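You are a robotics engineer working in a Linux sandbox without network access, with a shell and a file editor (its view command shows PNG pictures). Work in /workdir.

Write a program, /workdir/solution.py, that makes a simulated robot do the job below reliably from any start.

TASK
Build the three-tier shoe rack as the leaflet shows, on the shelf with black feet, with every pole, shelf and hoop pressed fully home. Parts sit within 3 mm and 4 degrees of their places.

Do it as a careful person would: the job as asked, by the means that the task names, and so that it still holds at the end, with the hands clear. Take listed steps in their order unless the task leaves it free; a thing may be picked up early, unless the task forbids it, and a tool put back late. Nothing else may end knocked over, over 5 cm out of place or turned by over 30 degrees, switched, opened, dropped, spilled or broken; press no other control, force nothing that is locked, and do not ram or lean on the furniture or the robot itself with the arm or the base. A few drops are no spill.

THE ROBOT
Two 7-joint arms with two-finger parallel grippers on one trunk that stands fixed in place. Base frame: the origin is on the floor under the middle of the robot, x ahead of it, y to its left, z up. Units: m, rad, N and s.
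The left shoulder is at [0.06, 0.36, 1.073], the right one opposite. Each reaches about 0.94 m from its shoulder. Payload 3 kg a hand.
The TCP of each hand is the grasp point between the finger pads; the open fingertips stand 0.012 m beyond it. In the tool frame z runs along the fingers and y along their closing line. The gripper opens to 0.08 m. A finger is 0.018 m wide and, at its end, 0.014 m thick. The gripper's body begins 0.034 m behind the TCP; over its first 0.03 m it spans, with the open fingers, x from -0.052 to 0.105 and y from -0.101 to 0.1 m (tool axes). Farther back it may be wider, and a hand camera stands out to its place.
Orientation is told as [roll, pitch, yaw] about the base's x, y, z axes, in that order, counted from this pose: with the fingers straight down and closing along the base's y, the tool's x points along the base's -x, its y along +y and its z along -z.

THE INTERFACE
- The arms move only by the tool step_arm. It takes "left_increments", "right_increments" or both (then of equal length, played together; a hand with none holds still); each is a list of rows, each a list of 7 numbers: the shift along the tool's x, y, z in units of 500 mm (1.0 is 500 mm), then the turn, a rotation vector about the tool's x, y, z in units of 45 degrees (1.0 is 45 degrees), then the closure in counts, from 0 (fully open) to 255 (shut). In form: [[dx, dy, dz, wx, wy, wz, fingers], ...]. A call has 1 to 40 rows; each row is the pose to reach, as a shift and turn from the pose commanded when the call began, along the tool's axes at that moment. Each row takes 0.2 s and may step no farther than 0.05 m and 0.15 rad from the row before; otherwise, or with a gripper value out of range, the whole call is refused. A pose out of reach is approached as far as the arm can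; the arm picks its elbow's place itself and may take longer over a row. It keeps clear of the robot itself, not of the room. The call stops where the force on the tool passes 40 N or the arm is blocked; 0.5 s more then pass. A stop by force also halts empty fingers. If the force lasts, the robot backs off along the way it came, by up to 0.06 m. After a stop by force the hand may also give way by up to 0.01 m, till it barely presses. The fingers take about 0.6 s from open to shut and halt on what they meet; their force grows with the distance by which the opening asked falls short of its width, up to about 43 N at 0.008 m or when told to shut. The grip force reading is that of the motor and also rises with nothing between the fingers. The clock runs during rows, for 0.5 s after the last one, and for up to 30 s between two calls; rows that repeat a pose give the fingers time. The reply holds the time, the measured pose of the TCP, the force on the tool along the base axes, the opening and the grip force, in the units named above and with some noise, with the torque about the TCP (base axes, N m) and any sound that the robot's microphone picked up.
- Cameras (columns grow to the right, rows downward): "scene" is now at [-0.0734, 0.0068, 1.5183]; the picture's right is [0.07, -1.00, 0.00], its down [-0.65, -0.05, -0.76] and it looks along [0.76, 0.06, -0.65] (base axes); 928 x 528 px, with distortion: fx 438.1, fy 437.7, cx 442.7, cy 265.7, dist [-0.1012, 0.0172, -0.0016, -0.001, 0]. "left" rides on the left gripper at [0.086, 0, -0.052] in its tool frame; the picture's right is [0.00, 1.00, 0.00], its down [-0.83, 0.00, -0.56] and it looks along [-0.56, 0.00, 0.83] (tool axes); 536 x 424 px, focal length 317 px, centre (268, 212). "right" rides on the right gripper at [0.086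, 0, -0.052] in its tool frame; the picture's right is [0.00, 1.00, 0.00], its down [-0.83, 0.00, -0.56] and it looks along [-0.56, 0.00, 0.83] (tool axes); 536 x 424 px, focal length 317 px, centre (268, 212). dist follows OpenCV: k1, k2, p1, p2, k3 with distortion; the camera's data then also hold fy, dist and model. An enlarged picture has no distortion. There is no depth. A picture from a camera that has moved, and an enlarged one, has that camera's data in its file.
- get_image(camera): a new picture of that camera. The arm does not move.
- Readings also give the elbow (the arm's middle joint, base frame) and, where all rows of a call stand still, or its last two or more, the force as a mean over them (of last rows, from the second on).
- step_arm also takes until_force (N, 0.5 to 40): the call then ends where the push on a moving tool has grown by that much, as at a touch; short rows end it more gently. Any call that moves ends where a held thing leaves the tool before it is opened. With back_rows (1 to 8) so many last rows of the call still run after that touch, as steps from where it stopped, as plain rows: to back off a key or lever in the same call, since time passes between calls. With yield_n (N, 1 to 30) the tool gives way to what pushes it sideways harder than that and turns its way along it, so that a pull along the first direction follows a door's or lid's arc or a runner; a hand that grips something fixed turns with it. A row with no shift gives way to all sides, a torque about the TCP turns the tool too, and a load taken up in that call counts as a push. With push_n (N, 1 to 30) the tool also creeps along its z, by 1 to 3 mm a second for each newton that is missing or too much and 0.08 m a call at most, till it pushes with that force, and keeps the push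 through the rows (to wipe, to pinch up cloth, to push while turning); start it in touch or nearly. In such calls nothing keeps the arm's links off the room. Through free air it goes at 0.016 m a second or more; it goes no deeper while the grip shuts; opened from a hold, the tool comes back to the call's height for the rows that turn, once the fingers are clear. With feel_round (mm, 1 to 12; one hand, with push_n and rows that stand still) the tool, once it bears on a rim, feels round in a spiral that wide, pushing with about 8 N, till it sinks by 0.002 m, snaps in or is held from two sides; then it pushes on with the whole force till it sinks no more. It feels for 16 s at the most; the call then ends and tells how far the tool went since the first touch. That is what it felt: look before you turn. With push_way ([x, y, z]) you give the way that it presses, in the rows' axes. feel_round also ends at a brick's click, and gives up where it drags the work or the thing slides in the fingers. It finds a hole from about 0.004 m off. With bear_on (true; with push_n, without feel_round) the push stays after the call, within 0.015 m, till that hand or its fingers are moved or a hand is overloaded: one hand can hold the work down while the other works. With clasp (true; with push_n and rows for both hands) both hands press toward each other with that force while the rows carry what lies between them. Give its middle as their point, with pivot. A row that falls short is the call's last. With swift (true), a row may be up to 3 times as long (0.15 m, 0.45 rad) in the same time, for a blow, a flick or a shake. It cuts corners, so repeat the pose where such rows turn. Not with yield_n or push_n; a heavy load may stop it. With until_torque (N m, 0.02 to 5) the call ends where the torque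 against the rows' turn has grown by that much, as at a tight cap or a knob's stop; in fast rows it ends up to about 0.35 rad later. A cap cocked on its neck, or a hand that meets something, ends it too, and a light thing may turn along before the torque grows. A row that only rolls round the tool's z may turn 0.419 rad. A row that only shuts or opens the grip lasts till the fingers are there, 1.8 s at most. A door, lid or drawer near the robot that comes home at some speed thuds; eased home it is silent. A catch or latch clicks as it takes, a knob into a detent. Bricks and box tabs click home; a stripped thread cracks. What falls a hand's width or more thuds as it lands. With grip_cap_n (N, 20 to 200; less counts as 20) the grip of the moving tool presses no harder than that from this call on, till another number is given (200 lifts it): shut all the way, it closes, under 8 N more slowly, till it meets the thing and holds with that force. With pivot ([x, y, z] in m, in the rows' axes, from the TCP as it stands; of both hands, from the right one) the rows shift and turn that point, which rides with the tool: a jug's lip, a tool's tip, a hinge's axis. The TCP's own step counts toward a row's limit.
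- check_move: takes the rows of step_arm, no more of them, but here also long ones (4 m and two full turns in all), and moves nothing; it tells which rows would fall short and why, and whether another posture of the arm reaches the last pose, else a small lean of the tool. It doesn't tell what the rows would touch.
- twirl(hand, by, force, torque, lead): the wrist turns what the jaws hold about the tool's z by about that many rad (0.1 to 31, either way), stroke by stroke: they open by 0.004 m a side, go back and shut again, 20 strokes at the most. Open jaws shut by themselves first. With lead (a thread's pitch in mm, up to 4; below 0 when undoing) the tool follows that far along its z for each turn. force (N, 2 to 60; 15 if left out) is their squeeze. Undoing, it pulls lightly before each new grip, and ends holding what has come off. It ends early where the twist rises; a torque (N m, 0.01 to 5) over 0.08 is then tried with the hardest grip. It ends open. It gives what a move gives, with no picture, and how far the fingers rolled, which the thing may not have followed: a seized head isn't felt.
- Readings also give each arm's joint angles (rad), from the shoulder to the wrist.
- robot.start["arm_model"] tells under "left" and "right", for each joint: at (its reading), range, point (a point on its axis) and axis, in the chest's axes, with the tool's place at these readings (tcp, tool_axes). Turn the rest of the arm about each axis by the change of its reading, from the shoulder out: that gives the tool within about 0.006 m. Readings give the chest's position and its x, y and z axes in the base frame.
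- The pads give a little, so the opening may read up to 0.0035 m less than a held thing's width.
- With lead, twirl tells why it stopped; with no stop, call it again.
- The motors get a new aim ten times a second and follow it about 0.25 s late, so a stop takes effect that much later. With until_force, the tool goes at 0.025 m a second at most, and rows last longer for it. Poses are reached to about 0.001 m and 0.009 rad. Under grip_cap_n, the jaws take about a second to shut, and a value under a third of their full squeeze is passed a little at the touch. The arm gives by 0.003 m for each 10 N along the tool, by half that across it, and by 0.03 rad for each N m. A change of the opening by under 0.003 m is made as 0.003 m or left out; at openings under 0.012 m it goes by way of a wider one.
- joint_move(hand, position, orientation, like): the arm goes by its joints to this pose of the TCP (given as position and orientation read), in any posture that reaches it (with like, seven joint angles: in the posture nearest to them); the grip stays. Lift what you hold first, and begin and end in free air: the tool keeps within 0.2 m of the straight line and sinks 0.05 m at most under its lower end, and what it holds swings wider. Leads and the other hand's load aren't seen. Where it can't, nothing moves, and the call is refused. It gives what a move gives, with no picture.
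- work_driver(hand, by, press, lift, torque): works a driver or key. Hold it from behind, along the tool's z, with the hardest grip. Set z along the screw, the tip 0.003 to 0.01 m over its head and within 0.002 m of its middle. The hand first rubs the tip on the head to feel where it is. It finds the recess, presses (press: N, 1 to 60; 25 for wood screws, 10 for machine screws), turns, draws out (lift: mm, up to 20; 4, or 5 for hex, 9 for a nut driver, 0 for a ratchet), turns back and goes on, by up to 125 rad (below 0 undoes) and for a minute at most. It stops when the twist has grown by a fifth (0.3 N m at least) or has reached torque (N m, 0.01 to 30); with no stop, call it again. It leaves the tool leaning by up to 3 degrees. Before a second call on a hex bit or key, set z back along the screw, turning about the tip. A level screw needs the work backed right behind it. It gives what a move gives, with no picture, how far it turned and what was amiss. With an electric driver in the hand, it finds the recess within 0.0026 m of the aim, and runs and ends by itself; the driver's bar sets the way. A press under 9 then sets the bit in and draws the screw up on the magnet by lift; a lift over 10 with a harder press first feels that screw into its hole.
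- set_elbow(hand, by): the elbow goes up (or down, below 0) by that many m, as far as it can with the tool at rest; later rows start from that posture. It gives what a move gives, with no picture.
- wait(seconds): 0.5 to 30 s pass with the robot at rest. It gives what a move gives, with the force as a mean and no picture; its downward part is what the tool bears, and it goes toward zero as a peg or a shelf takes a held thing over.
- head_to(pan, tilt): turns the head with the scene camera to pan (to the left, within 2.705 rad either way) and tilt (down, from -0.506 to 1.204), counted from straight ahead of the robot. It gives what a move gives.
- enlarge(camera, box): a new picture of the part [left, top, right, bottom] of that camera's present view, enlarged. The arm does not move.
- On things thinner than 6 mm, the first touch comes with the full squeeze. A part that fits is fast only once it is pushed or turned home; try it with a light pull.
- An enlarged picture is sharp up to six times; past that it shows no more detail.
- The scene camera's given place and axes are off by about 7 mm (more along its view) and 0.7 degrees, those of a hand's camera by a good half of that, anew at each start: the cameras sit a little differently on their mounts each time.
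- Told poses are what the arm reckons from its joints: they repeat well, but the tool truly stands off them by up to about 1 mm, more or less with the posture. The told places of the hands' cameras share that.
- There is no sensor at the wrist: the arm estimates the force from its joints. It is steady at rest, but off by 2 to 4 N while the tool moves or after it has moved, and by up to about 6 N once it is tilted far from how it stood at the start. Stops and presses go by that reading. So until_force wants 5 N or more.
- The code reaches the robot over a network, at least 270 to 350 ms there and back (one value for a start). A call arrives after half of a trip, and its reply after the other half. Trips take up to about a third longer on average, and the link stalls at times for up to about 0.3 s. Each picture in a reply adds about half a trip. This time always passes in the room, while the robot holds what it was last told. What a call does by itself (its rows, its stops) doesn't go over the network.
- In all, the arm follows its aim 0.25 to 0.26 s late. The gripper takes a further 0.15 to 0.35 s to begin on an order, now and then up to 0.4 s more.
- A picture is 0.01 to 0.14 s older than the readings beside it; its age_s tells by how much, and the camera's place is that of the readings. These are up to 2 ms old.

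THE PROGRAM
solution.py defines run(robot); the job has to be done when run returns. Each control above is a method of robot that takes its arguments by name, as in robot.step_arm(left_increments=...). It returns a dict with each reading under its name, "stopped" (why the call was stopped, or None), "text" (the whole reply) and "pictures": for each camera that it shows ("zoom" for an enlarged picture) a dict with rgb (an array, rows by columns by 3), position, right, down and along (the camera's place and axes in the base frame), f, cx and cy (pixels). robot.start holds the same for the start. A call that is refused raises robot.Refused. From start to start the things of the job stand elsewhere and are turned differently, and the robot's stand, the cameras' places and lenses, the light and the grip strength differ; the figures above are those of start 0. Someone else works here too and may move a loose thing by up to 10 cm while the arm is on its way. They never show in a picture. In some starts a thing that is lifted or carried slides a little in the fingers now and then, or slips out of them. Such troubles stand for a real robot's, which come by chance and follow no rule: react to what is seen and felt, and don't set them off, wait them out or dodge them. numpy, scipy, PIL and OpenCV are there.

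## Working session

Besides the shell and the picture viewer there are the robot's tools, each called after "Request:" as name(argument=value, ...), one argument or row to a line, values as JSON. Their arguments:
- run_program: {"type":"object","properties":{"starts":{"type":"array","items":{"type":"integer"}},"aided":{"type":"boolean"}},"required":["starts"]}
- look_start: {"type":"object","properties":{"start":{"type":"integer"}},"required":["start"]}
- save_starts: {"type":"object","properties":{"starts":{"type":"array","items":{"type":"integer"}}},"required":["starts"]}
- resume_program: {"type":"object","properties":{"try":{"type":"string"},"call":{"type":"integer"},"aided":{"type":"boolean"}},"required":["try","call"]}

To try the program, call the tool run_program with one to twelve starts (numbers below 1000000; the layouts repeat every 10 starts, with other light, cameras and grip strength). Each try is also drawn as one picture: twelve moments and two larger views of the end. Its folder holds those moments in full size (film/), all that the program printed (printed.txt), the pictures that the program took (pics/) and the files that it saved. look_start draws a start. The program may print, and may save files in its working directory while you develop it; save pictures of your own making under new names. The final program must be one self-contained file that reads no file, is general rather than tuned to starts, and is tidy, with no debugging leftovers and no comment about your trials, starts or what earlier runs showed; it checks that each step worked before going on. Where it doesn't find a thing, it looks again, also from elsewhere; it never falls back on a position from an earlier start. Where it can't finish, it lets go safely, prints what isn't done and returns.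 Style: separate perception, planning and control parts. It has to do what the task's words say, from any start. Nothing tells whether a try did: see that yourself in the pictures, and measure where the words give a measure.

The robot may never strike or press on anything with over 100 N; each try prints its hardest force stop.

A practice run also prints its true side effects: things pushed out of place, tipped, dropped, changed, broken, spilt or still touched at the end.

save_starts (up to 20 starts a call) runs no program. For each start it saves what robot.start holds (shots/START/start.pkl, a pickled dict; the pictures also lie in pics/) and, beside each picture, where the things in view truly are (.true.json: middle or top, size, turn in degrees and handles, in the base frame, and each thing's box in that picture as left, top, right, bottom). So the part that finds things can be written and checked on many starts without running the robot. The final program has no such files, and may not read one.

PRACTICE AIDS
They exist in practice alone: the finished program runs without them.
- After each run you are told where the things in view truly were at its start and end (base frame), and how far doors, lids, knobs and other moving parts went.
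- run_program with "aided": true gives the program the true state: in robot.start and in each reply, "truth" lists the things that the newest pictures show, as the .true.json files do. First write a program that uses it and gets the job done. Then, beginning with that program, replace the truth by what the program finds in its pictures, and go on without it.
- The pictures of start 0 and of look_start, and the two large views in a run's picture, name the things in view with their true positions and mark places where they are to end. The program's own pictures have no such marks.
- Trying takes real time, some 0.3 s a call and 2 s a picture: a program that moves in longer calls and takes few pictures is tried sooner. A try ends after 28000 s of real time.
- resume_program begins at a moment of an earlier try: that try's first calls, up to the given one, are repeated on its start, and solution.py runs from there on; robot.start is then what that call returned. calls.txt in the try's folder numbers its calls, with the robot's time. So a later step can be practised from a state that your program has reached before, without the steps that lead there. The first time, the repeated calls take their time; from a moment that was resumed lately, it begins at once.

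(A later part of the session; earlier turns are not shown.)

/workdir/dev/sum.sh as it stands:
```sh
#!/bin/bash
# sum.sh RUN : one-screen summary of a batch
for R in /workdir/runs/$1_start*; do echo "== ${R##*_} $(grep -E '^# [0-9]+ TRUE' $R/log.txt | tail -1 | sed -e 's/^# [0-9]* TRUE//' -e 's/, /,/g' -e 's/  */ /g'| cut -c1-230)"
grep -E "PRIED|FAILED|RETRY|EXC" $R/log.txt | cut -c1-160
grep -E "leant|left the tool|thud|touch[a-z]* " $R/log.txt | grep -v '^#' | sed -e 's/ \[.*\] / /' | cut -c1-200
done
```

Request:
run_program(
  starts=[13,14,15,16,17,18,19,20,21,22],
  aided=true,
)

```text
start 13: the program ran to its end; ended at 149 s after 89 calls; force stops 0; side effects: none; picture: runs/045_start13/film.png
truly, at the start (base frame, m): footed shelf middle [0.761, -0.034, 0.76], turned -92.0 degrees; grid shelf middle [0.82, 0.416, 0.787], turned 4.0 degrees; wood-topped shelf middle [0.84, -0.494, 0.788], turned 1.0 degrees; copper pole middle [0.605, 0.265, 0.834], turned -90.0 degrees; copper pole middle [0.66, 0.264, 0.834], turned -90.0 degrees; copper pole middle [0.715, 0.264, 0.834], turned -90.0 degrees; copper pole middle [0.77, 0.264, 0.834], turned -90.0 degrees; copper pole middle [0.628, -0.329, 0.834], turned -90.0 degrees; copper pole middle [0.683, -0.329, 0.834], turned -90.0 degrees; copper pole middle [0.738, -0.329, 0.834], turned -90.0 degrees; copper pole middle [0.793, -0.329, 0.834], turned -90.0 degrees; copper hoop middle [0.93, 0.263, 0.802], turned -90.0 degrees; copper hoop middle [0.953, -0.33, 0.802], turned -90.0 degrees; drying block middle [0.833, -0.329, 0.754], turned -90.0 degrees; drying block middle [0.81, 0.263, 0.754], turned -90.0 degrees
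truly, at the end (base frame, m): footed shelf middle [0.761, -0.034, 0.76], turned -92.0 degrees; grid shelf middle [0.82, 0.416, 0.787], turned 4.0 degrees; wood-topped shelf middle [0.84, -0.494, 0.788], turned 1.0 degrees; copper pole middle [0.605, 0.265, 0.834], turned -90.0 degrees; copper pole middle [0.66, 0.264, 0.834], turned -90.0 degrees; copper pole middle [0.715, 0.264, 0.834], turned -90.0 degrees; copper pole middle [0.77, 0.264, 0.834], turned -90.0 degrees; copper pole middle [0.628, -0.329, 0.834], turned -90.0 degrees; copper pole middle [0.683, -0.329, 0.834], turned -90.0 degrees; copper pole middle [0.738, -0.329, 0.834], turned -90.0 degrees; copper pole middle [0.793, -0.329, 0.834], turned -90.0 degrees; copper hoop middle [0.93, 0.263, 0.802], turned -90.0 degrees; copper hoop middle [0.953, -0.33, 0.802], turned -90.0 degrees
FAILED 86 Trouble('the cameras could not be calibrated')

start 14: the program ran to its end; ended at 1119 s after 674 calls; force stops 0; side effects: none; picture: runs/045_start14/film.png
truly, at the start (base frame, m): footed shelf middle [0.765, -0.035, 0.76], turned -90.0 degrees; grid shelf middle [0.85, 0.422, 0.787], turned 0.0 degrees; wood-topped shelf middle [0.85, -0.492, 0.788], turned 0.0 degrees; copper pole middle [0.63, 0.27, 0.834], turned -90.0 degrees; copper pole middle [0.685, 0.27, 0.834], turned -90.0 degrees; copper pole middle [0.74, 0.27, 0.834], turned -90.0 degrees; copper pole middle [0.795, 0.27, 0.834], turned -90.0 degrees; copper pole middle [0.63, -0.34, 0.834], turned -90.0 degrees; copper pole middle [0.685, -0.34, 0.834], turned -90.0 degrees; copper pole middle [0.74, -0.34, 0.834], turned -90.0 degrees; copper pole middle [0.795, -0.34, 0.834], turned -90.0 degrees;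 copper hoop middle [0.955, 0.27, 0.802], turned -90.0 degrees; copper hoop middle [0.955, -0.34, 0.802], turned -90.0 degrees
truly, at the end (base frame, m): footed shelf middle [0.765, -0.036, 0.759], turned -90.0 degrees; grid shelf middle [0.764, -0.036, 0.952], turned -90.0 degrees; wood-topped shelf middle [0.764, -0.037, 1.145], turned 90.0 degrees; copper pole middle [0.852, 0.204, 1.048], turned -96.0 degrees; copper pole middle [0.676, 0.204, 1.048], turned -7.0 degrees; copper pole middle [0.676, 0.205, 0.857], turned -97.0 degrees; copper pole middle [0.852, 0.205, 0.857], turned -5.0 degrees; copper pole middle [0.851, -0.277, 1.048], turned -86.0 degrees; copper pole middle [0.675, -0.277, 1.048], turned -176.0 degrees; copper pole middle [0.676, -0.277, 0.857], turned -86.0 degrees; copper pole middle [0.852, -0.277, 0.857], turned -63.0 degrees; copper hoop middle [0.764, 0.204, 1.196], turned -90.0 degrees; copper hoop middle [0.763, -0.278, 1.196], turned -90.0 degrees

start 15: the program ran to its end; ended at 1157 s after 710 calls; force stops 0; side effects: none; picture: runs/045_start15/film.png
truly, at the start (base frame, m): footed shelf middle [0.765, -0.035, 0.76], turned -90.0 degrees; grid shelf middle [0.85, 0.422, 0.787], turned 0.0 degrees; wood-topped shelf middle [0.85, -0.492, 0.788], turned 0.0 degrees; copper pole middle [0.63, 0.27, 0.834], turned -90.0 degrees; copper pole middle [0.685, 0.27, 0.834], turned -90.0 degrees; copper pole middle [0.74, 0.27, 0.834], turned -90.0 degrees; copper pole middle [0.795, 0.27, 0.834], turned -90.0 degrees; copper pole middle [0.63, -0.34, 0.834], turned -90.0 degrees; copper pole middle [0.685, -0.34, 0.834], turned -90.0 degrees; copper pole middle [0.74, -0.34, 0.834], turned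 -90.0 degrees; copper pole middle [0.795, -0.34, 0.834], turned -90.0 degrees; copper hoop middle [0.955, 0.27, 0.802], turned -90.0 degrees; copper hoop middle [0.955, -0.34, 0.802], turned -90.0 degrees; drying block middle [0.835, -0.34, 0.754], turned -90.0 degrees; drying rest middle [0.85, -0.492, 0.762], turned -90.0 degrees
truly, at the end (base frame, m): footed shelf middle [0.764, -0.035, 0.759], turned -90.0 degrees; grid shelf middle [0.763, -0.035, 0.952], turned -90.0 degrees; wood-topped shelf middle [0.762, -0.035, 1.145], turned 89.0 degrees; copper pole middle [0.853, 0.205, 1.048], turned -96.0 degrees; copper pole middle [0.677, 0.207, 1.048], turned -7.0 degrees; copper pole middle [0.677, 0.206, 0.857], turned -97.0 degrees; copper pole middle [0.853, 0.205, 0.857], turned -6.0 degrees; copper pole middle [0.849, -0.276, 1.048], turned -88.0 degrees; copper pole middle [0.673, -0.275, 1.048], turned -177.0 degrees; copper pole middle [0.674, -0.275, 0.857], turned -86.0 degrees; copper pole middle [0.85, -0.276, 0.857], turned -63.0 degrees; copper hoop middle [0.765, 0.206, 1.196], turned -91.0 degrees; copper hoop middle [0.759, -0.276, 1.196], turned -91.0 degrees

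start 16: the program ran to its end; ended at 1088 s after 654 calls; force stops 0; side effects: none; picture: runs/045_start16/film.png
truly, at the start (base frame, m): footed shelf middle [0.765, -0.035, 0.76], turned -90.0 degrees; grid shelf middle [0.85, 0.422, 0.787], turned 0.0 degrees; wood-topped shelf middle [0.85, -0.492, 0.788], turned 0.0 degrees; copper pole middle [0.63, 0.27, 0.834], turned -90.0 degrees; copper pole middle [0.685, 0.27, 0.834], turned -90.0 degrees; copper pole middle [0.74, 0.27, 0.834], turned -90.0 degrees; copper pole middle [0.795, 0.27, 0.834], turned -90.0 degrees; copper pole middle [0.63, -0.34, 0.834], turned -90.0 degrees; copper pole middle [0.685, -0.34, 0.834], turned -90.0 degrees; copper pole middle [0.74, -0.34, 0.834], turned -90.0 degrees; copper pole middle [0.795, -0.34, 0.834], turned -90.0 degrees; copper hoop middle [0.955, 0.27, 0.802], turned -90.0 degrees; copper hoop middle [0.955, -0.34, 0.802], turned -90.0 degrees; drying block middle [0.835, -0.34, 0.754], turned -90.0 degrees
truly, at the end (base frame, m): footed shelf middle [0.765, -0.035, 0.759], turned -90.0 degrees; grid shelf middle [0.765, -0.035, 0.952], turned -90.0 degrees; wood-topped shelf middle [0.764, -0.036, 1.145], turned 90.0 degrees; copper pole middle [0.853, 0.205, 1.048], turned -96.0 degrees; copper pole middle [0.677, 0.205, 1.048], turned -7.0 degrees; copper pole middle [0.677, 0.206, 0.857], turned -97.0 degrees; copper pole middle [0.853, 0.205, 0.857], turned -119.0 degrees; copper pole middle [0.852, -0.276, 1.048], turned -88.0 degrees; copper pole middle [0.676, -0.276, 1.048], turned -176.0 degrees; copper pole middle [0.676, -0.276, 0.857], turned -86.0 degrees; copper pole middle [0.852, -0.276, 0.857], turned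 -63.0 degrees; copper hoop middle [0.765, 0.204, 1.196], turned -90.0 degrees; copper hoop middle [0.764, -0.277, 1.196], turned -90.0 degrees

start 17: the program ran to its end; ended at 1152 s after 709 calls; force stops 1, the hardest at 40 N; side effects: none; picture: runs/045_start17/film.png
truly, at the start (base frame, m): footed shelf middle [0.765, -0.035, 0.76], turned -90.0 degrees; grid shelf middle [0.85, 0.422, 0.787], turned 0.0 degrees; wood-topped shelf middle [0.85, -0.492, 0.788], turned 0.0 degrees; copper pole middle [0.63, 0.27, 0.834], turned -90.0 degrees; copper pole middle [0.685, 0.27, 0.834], turned -90.0 degrees; copper pole middle [0.74, 0.27, 0.834], turned -90.0 degrees; copper pole middle [0.795, 0.27, 0.834], turned -90.0 degrees; copper pole middle [0.63, -0.34, 0.834], turned -90.0 degrees; copper pole middle [0.685, -0.34, 0.834], turned -90.0 degrees; copper pole middle [0.74, -0.34, 0.834], turned -90.0 degrees; copper pole middle [0.795, -0.34, 0.834], turned -90.0 degrees; copper hoop middle [0.955, 0.27, 0.802], turned -90.0 degrees; copper hoop middle [0.955, -0.34, 0.802], turned -90.0 degrees; drying block middle [0.835, 0.27, 0.754], turned -90.0 degrees
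truly, at the end (base frame, m): footed shelf middle [0.765, -0.035, 0.759], turned -90.0 degrees; grid shelf middle [0.764, -0.035, 0.952], turned -90.0 degrees; wood-topped shelf middle [0.764, -0.035, 1.145], turned 90.0 degrees; copper pole middle [0.853, 0.205, 1.048], turned -95.0 degrees; copper pole middle [0.677, 0.206, 1.048], turned -7.0 degrees; copper pole middle [0.677, 0.206, 0.857], turned -97.0 degrees; copper pole middle [0.853, 0.205, 0.857], turned -120.0 degrees; copper pole middle [0.851, -0.276, 1.048], turned -87.0 degrees; copper pole middle [0.675, -0.275, 1.048], turned -177.0 degrees; copper pole middle [0.676, -0.276, 0.857], turned -86.0 degrees; copper pole middle [0.852, -0.276, 0.857], turned -63.0 degrees; copper hoop middle [0.765, 0.206, 1.196], turned -90.0 degrees; copper hoop middle [0.762, -0.276, 1.196], turned -90.0 degrees

start 18: the program ran to its end; ended at 1167 s after 742 calls; force stops 0; side effects: none; picture: runs/045_start18/film.png
truly, at the start (base frame, m): footed shelf middle [0.765, -0.035, 0.76], turned -90.0 degrees; grid shelf middle [0.85, 0.422, 0.787], turned 0.0 degrees; wood-topped shelf middle [0.85, -0.492, 0.788], turned 0.0 degrees; copper pole middle [0.63, 0.27, 0.834], turned -90.0 degrees; copper pole middle [0.685, 0.27, 0.834], turned -90.0 degrees; copper pole middle [0.74, 0.27, 0.834], turned -90.0 degrees; copper pole middle [0.795, 0.27, 0.834], turned -90.0 degrees; copper pole middle [0.63, -0.34, 0.834], turned -90.0 degrees; copper pole middle [0.685, -0.34, 0.834], turned -90.0 degrees; copper pole middle [0.74, -0.34, 0.834], turned -90.0 degrees; copper pole middle [0.795, -0.34, 0.834], turned -90.0 degrees; copper hoop middle [0.955, 0.27, 0.802], turned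 -90.0 degrees; copper hoop middle [0.955, -0.34, 0.802], turned -90.0 degrees; drying block middle [0.835, 0.27, 0.754], turned -90.0 degrees; drying rest middle [0.85, 0.422, 0.762], turned -90.0 degrees; drying block middle [0.835, -0.34, 0.754], turned -90.0 degrees
truly, at the end (base frame, m): footed shelf middle [0.765, -0.036, 0.759], turned -90.0 degrees; grid shelf middle [0.764, -0.036, 0.952], turned -90.0 degrees; wood-topped shelf middle [0.764, -0.036, 1.145], turned 90.0 degrees; copper pole middle [0.853, 0.204, 1.048], turned -95.0 degrees; copper pole middle [0.677, 0.205, 1.048], turned -7.0 degrees; copper pole middle [0.677, 0.205, 0.857], turned -99.0 degrees; copper pole middle [0.853, 0.205, 0.857], turned -120.0 degrees; copper pole middle [0.851, -0.277, 1.048], turned -87.0 degrees; copper pole middle [0.675, -0.276, 1.048], turned -177.0 degrees; copper pole middle [0.676, -0.276, 0.857], turned -86.0 degrees; copper pole middle [0.852, -0.276, 0.857], turned -63.0 degrees; copper hoop middle [0.765, 0.205, 1.196], turned -90.0 degrees; copper hoop middle [0.762, -0.277, 1.196], turned -90.0 degrees
Trouble with the near left pole: a part slipped out of the left hand.

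start 19: the program ran to its end; ended at 1119 s after 683 calls; force stops 0; side effects: none; picture: runs/045_start19/film.png
truly, at the start (base frame, m): footed shelf middle [0.765, -0.035, 0.76], turned -90.0 degrees; grid shelf middle [0.85, 0.422, 0.787], turned 0.0 degrees; wood-topped shelf middle [0.85, -0.492, 0.788], turned 0.0 degrees; copper pole middle [0.63, 0.27, 0.834], turned -90.0 degrees; copper pole middle [0.685, 0.27, 0.834], turned -90.0 degrees; copper pole middle [0.74, 0.27, 0.834], turned -90.0 degrees; copper pole middle [0.795, 0.27, 0.834], turned -90.0 degrees; copper pole middle [0.63, -0.34, 0.834], turned -90.0 degrees; copper pole middle [0.685, -0.34, 0.834], turned -90.0 degrees; copper pole middle [0.74, -0.34, 0.834], turned -90.0 degrees; copper pole middle [0.795, -0.34, 0.834], turned -90.0 degrees; copper hoop middle [0.955, 0.27, 0.802], turned -90.0 degrees; copper hoop middle [0.955, -0.34, 0.802], turned -90.0 degrees; drying block middle [0.835, -0.34, 0.754], turned -90.0 degrees; drying rest middle [0.85, -0.492, 0.762], turned -90.0 degrees
truly, at the end (base frame, m): footed shelf middle [0.765, -0.036, 0.759], turned -90.0 degrees; grid shelf middle [0.765, -0.036, 0.952], turned -90.0 degrees; wood-topped shelf middle [0.765, -0.036, 1.145], turned 90.0 degrees; copper pole middle [0.853, 0.205, 1.048], turned -95.0 degrees; copper pole middle [0.677, 0.205, 1.048], turned -7.0 degrees; copper pole middle [0.677, 0.205, 0.857], turned -97.0 degrees; copper pole middle [0.853, 0.205, 0.857], turned -119.0 degrees; copper pole middle [0.852, -0.277, 1.048], turned -87.0 degrees; copper pole middle [0.676, -0.276, 1.048], turned -176.0 degrees; copper pole middle [0.676, -0.276, 0.857], turned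 -87.0 degrees; copper pole middle [0.852, -0.276, 0.857], turned -63.0 degrees; copper hoop middle [0.765, 0.205, 1.196], turned -90.0 degrees; copper hoop middle [0.764, -0.276, 1.196], turned -90.0 degrees

start 20: the program ran to its end; ended at 1149 s after 681 calls; force stops 0; side effects: none; picture: runs/045_start20/film.png
truly, at the start (base frame, m): footed shelf middle [0.791, -0.029, 0.76], turned -93.0 degrees; grid shelf middle [0.827, 0.433, 0.787], turned -2.0 degrees; wood-topped shelf middle [0.844, -0.514, 0.788], turned 0.0 degrees; copper pole middle [0.605, 0.271, 0.834], turned -90.0 degrees; copper pole middle [0.66, 0.271, 0.834], turned -90.0 degrees; copper pole middle [0.715, 0.271, 0.834], turned -90.0 degrees; copper pole middle [0.77, 0.271, 0.834], turned -90.0 degrees; copper pole middle [0.647, -0.353, 0.834], turned -87.0 degrees; copper pole middle [0.702, -0.35, 0.834], turned -87.0 degrees; copper pole middle [0.757, -0.346, 0.834], turned -87.0 degrees; copper pole middle [0.812, -0.343, 0.834], turned -87.0 degrees; copper hoop middle [0.93, 0.272, 0.802], turned -90.0 degrees; copper hoop middle [0.972, -0.334, 0.802], turned -87.0 degrees; drying block middle [0.81, 0.271, 0.754], turned -90.0 degrees; drying block middle [0.852, -0.341, 0.754], turned -87.0 degrees
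truly, at the end (base frame, m): footed shelf middle [0.791, -0.029, 0.759], turned -93.0 degrees; grid shelf middle [0.79, -0.029, 0.952], turned -94.0 degrees; wood-topped shelf middle [0.789, -0.03, 1.145], turned 86.0 degrees; copper pole middle [0.893, 0.205, 1.048], turned -96.0 degrees; copper pole middle [0.717, 0.216, 1.048], turned -96.0 degrees; copper pole middle [0.717, 0.216, 0.857], turned -96.0 degrees; copper pole middle [0.893, 0.206, 0.857], turned -95.0 degrees; copper pole middle [0.862, -0.275, 1.048], turned -83.0 degrees; copper pole middle [0.687, -0.264, 1.048], turned -173.0 degrees; copper pole middle [0.688, -0.264, 0.857], turned -82.0 degrees; copper pole middle [0.864, -0.275, 0.857], turned -59.0 degrees; copper hoop middle [0.805, 0.21, 1.196], turned -94.0 degrees; copper hoop middle [0.774, -0.27, 1.196], turned -94.0 degrees

start 21: the program ran to its end; ended at 1102 s after 665 calls; force stops 0; side effects: none; picture: runs/045_start21/film.png
truly, at the start (base frame, m): footed shelf middle [0.765, -0.035, 0.76], turned -90.0 degrees; grid shelf middle [0.855, 0.427, 0.787], turned 0.0 degrees; wood-topped shelf middle [0.795, -0.51, 0.788], turned 2.0 degrees; copper pole middle [0.607, 0.271, 0.834], turned -91.0 degrees; copper pole middle [0.662, 0.27, 0.834], turned -91.0 degrees; copper pole middle [0.717, 0.268, 0.834], turned -91.0 degrees; copper pole middle [0.772, 0.267, 0.834], turned -91.0 degrees; copper pole middle [0.643, -0.328, 0.834], turned -92.0 degrees; copper pole middle [0.698, -0.33, 0.834], turned -92.0 degrees; copper pole middle [0.753, -0.331, 0.834], turned -92.0 degrees; copper pole middle [0.808, -0.333, 0.834], turned -92.0 degrees; copper hoop middle [0.932, 0.262, 0.802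], turned -91.0 degrees; copper hoop middle [0.968, -0.337, 0.802], turned -92.0 degrees; drying block middle [0.812, 0.266, 0.754], turned -91.0 degrees; drying rest middle [0.855, 0.427, 0.762], turned -90.0 degrees; drying block middle [0.848, -0.334, 0.754], turned -92.0 degrees
truly, at the end (base frame, m): footed shelf middle [0.765, -0.035, 0.759], turned -90.0 degrees; grid shelf middle [0.765, -0.035, 0.952], turned -90.0 degrees; wood-topped shelf middle [0.764, -0.036, 1.145], turned 90.0 degrees; copper pole middle [0.854, 0.205, 1.048], turned -97.0 degrees; copper pole middle [0.678, 0.206, 1.048], turned -7.0 degrees; copper pole middle [0.678, 0.206, 0.857], turned -99.0 degrees; copper pole middle [0.854, 0.205, 0.857], turned -6.0 degrees; copper pole middle [0.851, -0.277, 1.048], turned -89.0 degrees; copper pole middle [0.675, -0.276, 1.048], turned -177.0 degrees; copper pole middle [0.676, -0.276, 0.857], turned -88.0 degrees; copper pole middle [0.852, -0.276, 0.857], turned -65.0 degrees; copper hoop middle [0.766, 0.205, 1.196], turned -90.0 degrees; copper hoop middle [0.763, -0.276, 1.196], turned -90.0 degrees

start 22: the program ran to its end; ended at 144 s after 83 calls; force stops 0; side effects: none; picture: runs/045_start22/film.png
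truly, at the start (base frame, m): footed shelf middle [0.75, -0.043, 0.76], turned -90.0 degrees; grid shelf middle [0.866, 0.422, 0.787], turned 1.0 degrees; wood-topped shelf middle [0.808, -0.49, 0.788], turned -3.0 degrees; copper pole middle [0.628, 0.26, 0.834], turned -89.0 degrees; copper pole middle [0.683, 0.261, 0.834], turned -89.0 degrees; copper pole middle [0.738, 0.262, 0.834], turned -89.0 degrees; copper pole middle [0.793, 0.262, 0.834], turned -89.0 degrees; copper pole middle [0.63, -0.34, 0.834], turned -90.0 degrees; copper pole middle [0.685, -0.34, 0.834], turned -90.0 degrees; copper pole middle [0.74, -0.34, 0.834], turned -90.0 degrees; copper pole middle [0.795, -0.34, 0.834], turned -90.0 degrees; copper hoop middle [0.953, 0.264, 0.802], turned -89.0 degrees; copper hoop middle [0.955, -0.34, 0.802], turned -90.0 degrees; drying block middle [0.833, 0.263, 0.754], turned -89.0 degrees
truly, at the end (base frame, m): footed shelf middle [0.75, -0.043, 0.76], turned -90.0 degrees; grid shelf middle [0.866, 0.422, 0.787], turned 1.0 degrees; wood-topped shelf middle [0.808, -0.49, 0.788], turned -3.0 degrees; copper pole middle [0.628, 0.26, 0.834], turned -89.0 degrees; copper pole middle [0.683, 0.261, 0.834], turned -89.0 degrees; copper pole middle [0.738, 0.262, 0.834], turned -89.0 degrees; copper pole middle [0.793, 0.262, 0.834], turned -89.0 degrees; copper pole middle [0.63, -0.34, 0.834], turned -90.0 degrees; copper pole middle [0.685, -0.34, 0.834], turned -90.0 degrees; copper pole middle [0.74, -0.34, 0.834], turned -90.0 degrees; copper pole middle [0.795, -0.34, 0.834], turned -90.0 degrees; copper hoop middle [0.953, 0.264, 0.802], turned -89.0 degrees; copper hoop middle [0.955, -0.34, 0.802], turned -90.0 degrees
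FAILED 80 Trouble('the cameras could not be calibrated')
```

```bash
cd /workdir; dev/sum.sh 045 | cut -c1-200; for s in 13 22; do grep -E "^#" runs/045_start$s/log.txt | cut -c1-330; done
```

```text
== start13 
# 86 FAILED Traceback (most recent call last):
== start14  hoopright base [ 0.765 -0.036 0.759] -90.0 poles4 [-1.0,-0.0,857.0] zmax 0.857 poles4 [-1.5,-0.5,1048.0] zmax 1.048 grid [-1.0,0.0,952.0] wood [-1.0,-1.0,1145.0] copp [-1.0,240.0,1196.0] c
== start15  hoopright base [ 0.764 -0.035 0.759] -90.0 poles4 [-0.5,-0.0,857.0] zmax 0.857 poles4 [-1.0,0.2,1048.0] zmax 1.048 grid [-1.0,0.0,952.0] wood [-2.0,0.0,1145.0] copp [1.0,241.0,1196.0] copp
# 405 RETRY straighten
== start16  hoopright base [ 0.765 -0.035 0.759] -90.0 poles4 [-0.5,-0.3,857.0] zmax 0.857 poles4 [-0.5,-0.5,1048.0] zmax 1.048 grid [0.0,0.0,952.0] wood [-1.0,-1.0,1145.0] copp [0.0,239.0,1196.0] cop
== start17  hoopright base [ 0.765 -0.035 0.759] -90.0 poles4 [-0.5,-0.3,857.0] zmax 0.857 poles4 [-1.0,-0.0,1048.0] zmax 1.048 grid [-1.0,0.0,952.0] wood [-1.0,0.0,1145.0] copp [0.0,241.0,1196.0] cop
# 320 RETRY straighten
# 384 RETRY straighten
# 418 RETRY located [ 0.8004 -0.4925  0.8053] [ 1.      0.0061 -0.    ]
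# 442 PRIED 0.0032
== start18  hoopright base [ 0.765 -0.036 0.759] -90.0 poles4 [-0.5,0.5,857.0] zmax 0.857 poles4 [-1.0,-0.0,1048.0] zmax 1.048 grid [-1.0,0.0,952.0] wood [-1.0,0.0,1145.0] copp [0.0,241.0,1196.0] copp
# 68 RETRY near left pole a part slipped out of the left hand
# 329 RETRY straighten
# 419 RETRY located [ 0.8076 -0.493   0.8022] [ 0.9997  0.0249 -0.    ]
68 step_ l 105.7 STOP stopped in row 3 (left hand): the held thing left the tool; the commanded pose is now the measured one 
== start19  hoopright base [ 0.765 -0.036 0.759] -90.0 poles4 [-0.5,0.5,857.0] zmax 0.857 poles4 [-0.5,0.2,1048.0] zmax 1.048 grid [0.0,0.0,952.0] wood [0.0,0.0,1145.0] copp [0.0,241.0,1196.0] copp [-
# 60 RETRY straighten
== start20  hoopright base [ 0.791 -0.029 0.759] -93.0 poles4 [-0.5,-0.3,857.0] zmax 0.857 poles4 [-1.3,-0.5,1048.0] zmax 1.048 grid [-1.0,0.0,952.0] wood [-2.0,-1.0,1145.0] copp [14.0,239.0,1196.0] c
== start21  hoopright base [ 0.765 -0.035 0.759] -90.0 poles4 [0.0,-0.3,857.0] zmax 0.857 poles4 [-0.5,-0.5,1048.0] zmax 1.048 grid [0.0,0.0,952.0] wood [-1.0,-1.0,1145.0] copp [1.0,240.0,1196.0] copp
# 61 RETRY straighten
== start22 
# 80 FAILED Traceback (most recent call last):
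# 21 mount [ 0.0018 -0.0041 -0.0008  0.0039  0.0017 -0.0008] n 6 miss mm [0.1 0.  0.1 0.1 0.  0. ] pts ((0.6828 0.2108 0.7785) (0.8580 0.2030 0.7779))
# 21 mount [ 0.0019 -0.0043 -0.      0.0031  0.0017 -0.0066] n 16 miss mm [0.1 0.1 0.2 0.  0.1 0.1 0.  0.  0.  0.2 0.1 0.  0.1 0.2 0.1 0.2] pts ((0.6830 0.2103 0.7787) (0.8577 0.2036 0.7783) (0.7680 0.2651 0.9217))
# 30 mount [ 0.0028 -0.0019  0.0003  0.0015  0.0027  0.0009] n 4 miss mm [0.  0.  0.1 0.1] pts ((0.6674 -0.2709 0.7865) (0.8379 -0.2774 0.7875))
# 30 mount [ 0.0026 -0.0035 -0.0008  0.0024  0.003  -0.0011] n 10 miss mm [0.1 0.2 0.1 0.1 0.2 0.1 0.  0.  0.  0. ] pts ((0.6668 -0.2712 0.7814) (0.8406 -0.2772 0.7816) (0.7062 -0.3209 0.9400))
# 49 mount [ 0.002  -0.0039 -0.      0.005   0.0013 -0.0026] n 7 miss mm [0.1 0.2 0.1 0.1 0.  0.  0.1] pts ((0.6830 0.2107 0.7784) (0.8577 0.2032 0.7777))
# 49 mount [ 0.0014 -0.0042  0.0003  0.0037  0.0036 -0.0091] n 18 miss mm [0.2 0.1 0.1 0.  0.2 0.1 0.1 0.1 0.1 0.1 0.  0.1 0.1 0.1 0.1 0.2 0.2 0.2] pts ((0.6830 0.2102 0.7787) (0.8575 0.2039 0.7781) (0.7698 0.2637 0.9273))
# 58 mount [ 0.0029 -0.0015  0.0002  0.0012  0.0027  0.0007] n 4 miss mm [0.  0.1 0.  0. ] pts ((0.6673 -0.2709 0.7876) (0.8371 -0.2774 0.7892))
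# 58 mount [ 0.003  -0.0031 -0.0006  0.0029  0.0018 -0.0016] n 8 miss mm [0.1 0.1 0.1 0.1 0.1 0.  0.  0. ] pts ((0.6668 -0.2712 0.7817) (0.8401 -0.2772 0.7827) (0.7033 -0.3192 0.9374))
# 77 mount [ 0.0021 -0.0033  0.0001  0.0057  0.001  -0.0034] n 7 miss mm [0.1 0.1 0.2 0.1 0.1 0.1 0. ] pts ((0.6832 0.2105 0.7791) (0.8574 0.2031 0.7786))
# 77 mount [ 0.0021 -0.0031  0.0003  0.0061  0.0011 -0.0049] n 14 miss mm [0.1 0.1 0.1 0.1 0.1 0.1 0.  0.  0.1 0.1 0.1 0.1 0.1 0.1] pts ((0.6833 0.2104 0.7792) (0.8573 0.2032 0.7786) (0.7481 0.2609 0.9279))
# 86 mount [ 0.003  -0.0013  0.0002  0.0011  0.0027  0.0006] n 4 miss mm [0.  0.1 0.1 0. ] pts ((0.6674 -0.2709 0.7885) (0.8367 -0.2774 0.7899))
# 86 mount [ 0.0034 -0.0037  0.0004  0.001   0.0005  0.0018] n 10 miss mm [0.2 0.2 0.1 0.2 0.3 0.2 0.  0.  0.3 3.9] pts ((0.6670 -0.2709 0.7820) (0.8394 -0.2775 0.7829) (0.7023 -0.3187 0.9382))
# 86 FAILED Traceback (most recent call last):
# 19 mount [-0.002   0.0021  0.0011 -0.0012 -0.0017  0.0018] n 7 miss mm [0.  0.  0.  0.1 0.  0.1 0.1] pts ((0.6612 0.1970 0.7788) (0.8390 0.1979 0.7782))
# 19 mount [-0.002   0.0022  0.001  -0.001  -0.0016  0.0022] n 9 miss mm [0.  0.  0.  0.1 0.  0.1 0.1 0.  0. ] pts ((0.6611 0.1970 0.7788) (0.8390 0.1979 0.7782) (0.6065 0.2599 0.9275))
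# 28 mount [ 0.0032  0.0008  0.0034  0.0027  0.0013 -0.003 ] n 6 miss mm [0.1 0.1 0.  0.2 0.3 0.1] pts ((0.6601 -0.2835 0.7782) (0.8379 -0.2842 0.7774))
# 28 mount [ 0.0019  0.0011  0.0055  0.0035  0.0054 -0.0006] n 10 miss mm [0.1 0.1 0.1 0.2 0.2 0.1 0.  0.  0.1 0.1] pts ((0.6607 -0.2834 0.7786) (0.8371 -0.2841 0.7779) (0.6287 -0.3404 0.9279))
# 28 mount [ 0.0042  0.0001 -0.0122  0.0143  0.0044  0.0109] n 7 miss mm [ 0.5  0.5 32.6  0.3  0.3  0.   0.2] pts ((0.6611 0.1970 0.7788) (0.8390 0.1979 0.7782) (0.7384 0.2624 0.9292))
# 45 mount [-0.002   0.0021  0.0008 -0.0015 -0.002   0.0006] n 6 miss mm [0.  0.1 0.1 0.1 0.1 0.1] pts ((0.6609 0.1968 0.7789) (0.8389 0.1979 0.7782))
# 45 mount [-0.0025  0.0023  0.0007 -0.0012 -0.0004  0.0014] n 9 miss mm [0.  0.1 0.1 0.1 0.1 0.1 0.1 0.  0. ] pts ((0.6609 0.1968 0.7790) (0.8389 0.1979 0.7785) (0.7115 0.2612 0.9275))
# 54 mount [ 0.0024  0.001   0.0024  0.0015  0.0037 -0.0017] n 7 miss mm [0.1 0.1 0.  0.2 0.1 0.3 0.1] pts ((0.6597 -0.2835 0.7785) (0.8380 -0.2841 0.7778))
# 54 mount [ 0.0017  0.0014  0.0034  0.0028  0.0061 -0.001 ] n 10 miss mm [0.1 0.2 0.1 0.1 0.2 0.1 0.1 0.  0.1 0.1] pts ((0.6600 -0.2835 0.7787) (0.8376 -0.2840 0.7780) (0.6277 -0.3409 0.9289))
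# 71 mount [-0.002   0.0025  0.0007 -0.001  -0.0018  0.0027] n 6 miss mm [0.1 0.1 0.1 0.1 0.2 0.1] pts ((0.6609 0.1972 0.7792) (0.8388 0.1979 0.7788))
# 71 mount [-0.0018  0.0025  0.0008 -0.0012 -0.0022  0.0022] n 9 miss mm [0.1 0.1 0.1 0.1 0.1 0.2 0.1 0.  0. ] pts ((0.6609 0.1971 0.7792) (0.8388 0.1980 0.7788) (0.7385 0.2628 0.9294))
# 80 mount [ 0.0033  0.0008  0.0014 -0.      0.0015 -0.0035] n 7 miss mm [0.1 0.1 0.  0.3 0.1 0.2 0.1] pts ((0.6593 -0.2835 0.7792) (0.8380 -0.2841 0.7782))
# 80 mount [ 0.0035  0.0013  0.0017  0.0005  0.0009 -0.002 ] n 9 miss mm [0.2 0.1 0.1 0.1 0.2 0.1 0.1 0.1 0. ] pts ((0.6594 -0.2833 0.7797) (0.8375 -0.2842 0.7792) (0.6267 -0.3401 0.9300))
# 80 mount [ 0.0048  0.003  -0.0139  0.0174  0.0039  0.0102] n 6 miss mm [ 0.3  0.3 32.6  0.6  0.1  0.3] pts ((0.6609 0.1971 0.7792) (0.8388 0.1980 0.7788) (0.7385 0.2628 0.9294))
# 80 FAILED Traceback (most recent call last):
```

```bash
cd /workdir; ls runs/045_start13/pics | grep png | head -40; sed -n 1,32p runs/045_start13/calls.txt; cat dev/mont.py dev/cam.py
```

```text
000_left.png
000_right.png
000_scene.png
005_scene.png
006_zoom.png
007_zoom.png
008_zoom.png
009_zoom.png
010_zoom.png
011_zoom.png
012_zoom.png
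013_zoom.png
016_left.png
018_left.png
021_left.png
023_left.png
027_right.png
030_right.png
032_right.png
035_right.png
039_scene.png
040_zoom.png
041_zoom.png
042_zoom.png
043_zoom.png
044_zoom.png
045_zoom.png
046_zoom.png
047_zoom.png
050_left.png
052_left.png
055_left.png
057_left.png
061_right.png
064_right.png
066_right.png
069_right.png
073_scene.png
074_zoom.png
075_zoom.png
1 3.0 s joint_move
2 5.6 s joint_move
3 7.1 s head_to
4 7.6 s get_image
5 8.1 s enlarge
6 8.7 s enlarge
7 9.2 s enlarge
8 9.9 s enlarge
9 10.6 s enlarge
10 11.2 s enlarge
11 11.7 s enlarge
12 12.4 s enlarge
13 19.7 s joint_move
14 20.1 s get_image
15 23.1 s joint_move
16 23.5 s get_image
17 26.5 s joint_move
18 26.9 s get_image
19 30.2 s joint_move
20 30.6 s get_image
21 34.6 s joint_move
22 38.4 s joint_move
23 38.8 s get_image
24 41.1 s joint_move
25 41.5 s get_image
26 44.5 s joint_move
27 44.8 s get_image
28 48.2 s joint_move
29 48.6 s get_image
30 52.9 s joint_move
31 55.1 s head_to
32 55.5 s get_image
import sys
from PIL import Image, ImageDraw
# usage: mont.py out cols scale files...
out,cols,sc=sys.argv[1],int(sys.argv[2]),float(sys.argv[3]); fs=sys.argv[4:]
ims=[Image.open(f).convert('RGB') for f in fs]; ims=[i.resize((int(i.width*sc),int(i.height*sc)),Image.LANCZOS) for i in ims]
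w=max(i.width for i in ims); h=max(i.height for i in ims)
W=Image.new('RGB',(w*cols,h*((len(ims)+cols-1)//cols)))
for k,i in enumerate(ims):
    ImageDraw.Draw(i).text((3,3),fs[k].split('/')[-1],fill=(255,0,255)); W.paste(i,((k%cols)*w,(k//cols)*h))
W.save(out)
import numpy as np, json, cv2
from PIL import Image
def load(path):
    d=json.load(open(path.replace('.png','.json'))); d={k:(np.array(v) if isinstance(v,list) else v) for k,v in d.items()}
    d['rgb']=np.array(Image.open(path).convert('RGB')); return d
def ray(p,uv):
    uv=np.atleast_2d(np.array(uv,float))
    K=np.array([[p['f'],0,p['cx']],[0,p.get('fy',p['f']),p['cy']],[0,0,1]])
    n=cv2.undistortPoints(uv[:,None,:],K,np.array(p.get('dist',np.zeros(5)),float))[:,0]
    return n[:,:1]*p['right']+n[:,1:]*p['down']+p['along']
def onz(p,uv,z):
    r=ray(p,uv); return p['position']+r*((z-p['position'][2])/r[:,2:])
def proj(p,X):
    X=np.atleast_2d(X)-p['position']; c=np.c_[X@p['right'],X@p['down'],X@p['along']]
    K=np.array([[p['f'],0,p['cx']],[0,p.get('fy',p['f']),p['cy']],[0,0,1]])
    return cv2.projectPoints(c,np.zeros(3),np.zeros(3),K,np.array(p.get('dist',np.zeros(5)),float))[0][:,0]
```

```bash
cd /workdir/runs/045_start13/pics; python ../../../dev/mont.py /tmp/a.png 4 0.8 016_left.png 018_left.png 021_left.png 023_left.png 027_right.png 030_right.png 032_right.png 035_right.png
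```

```text
(no output)
```

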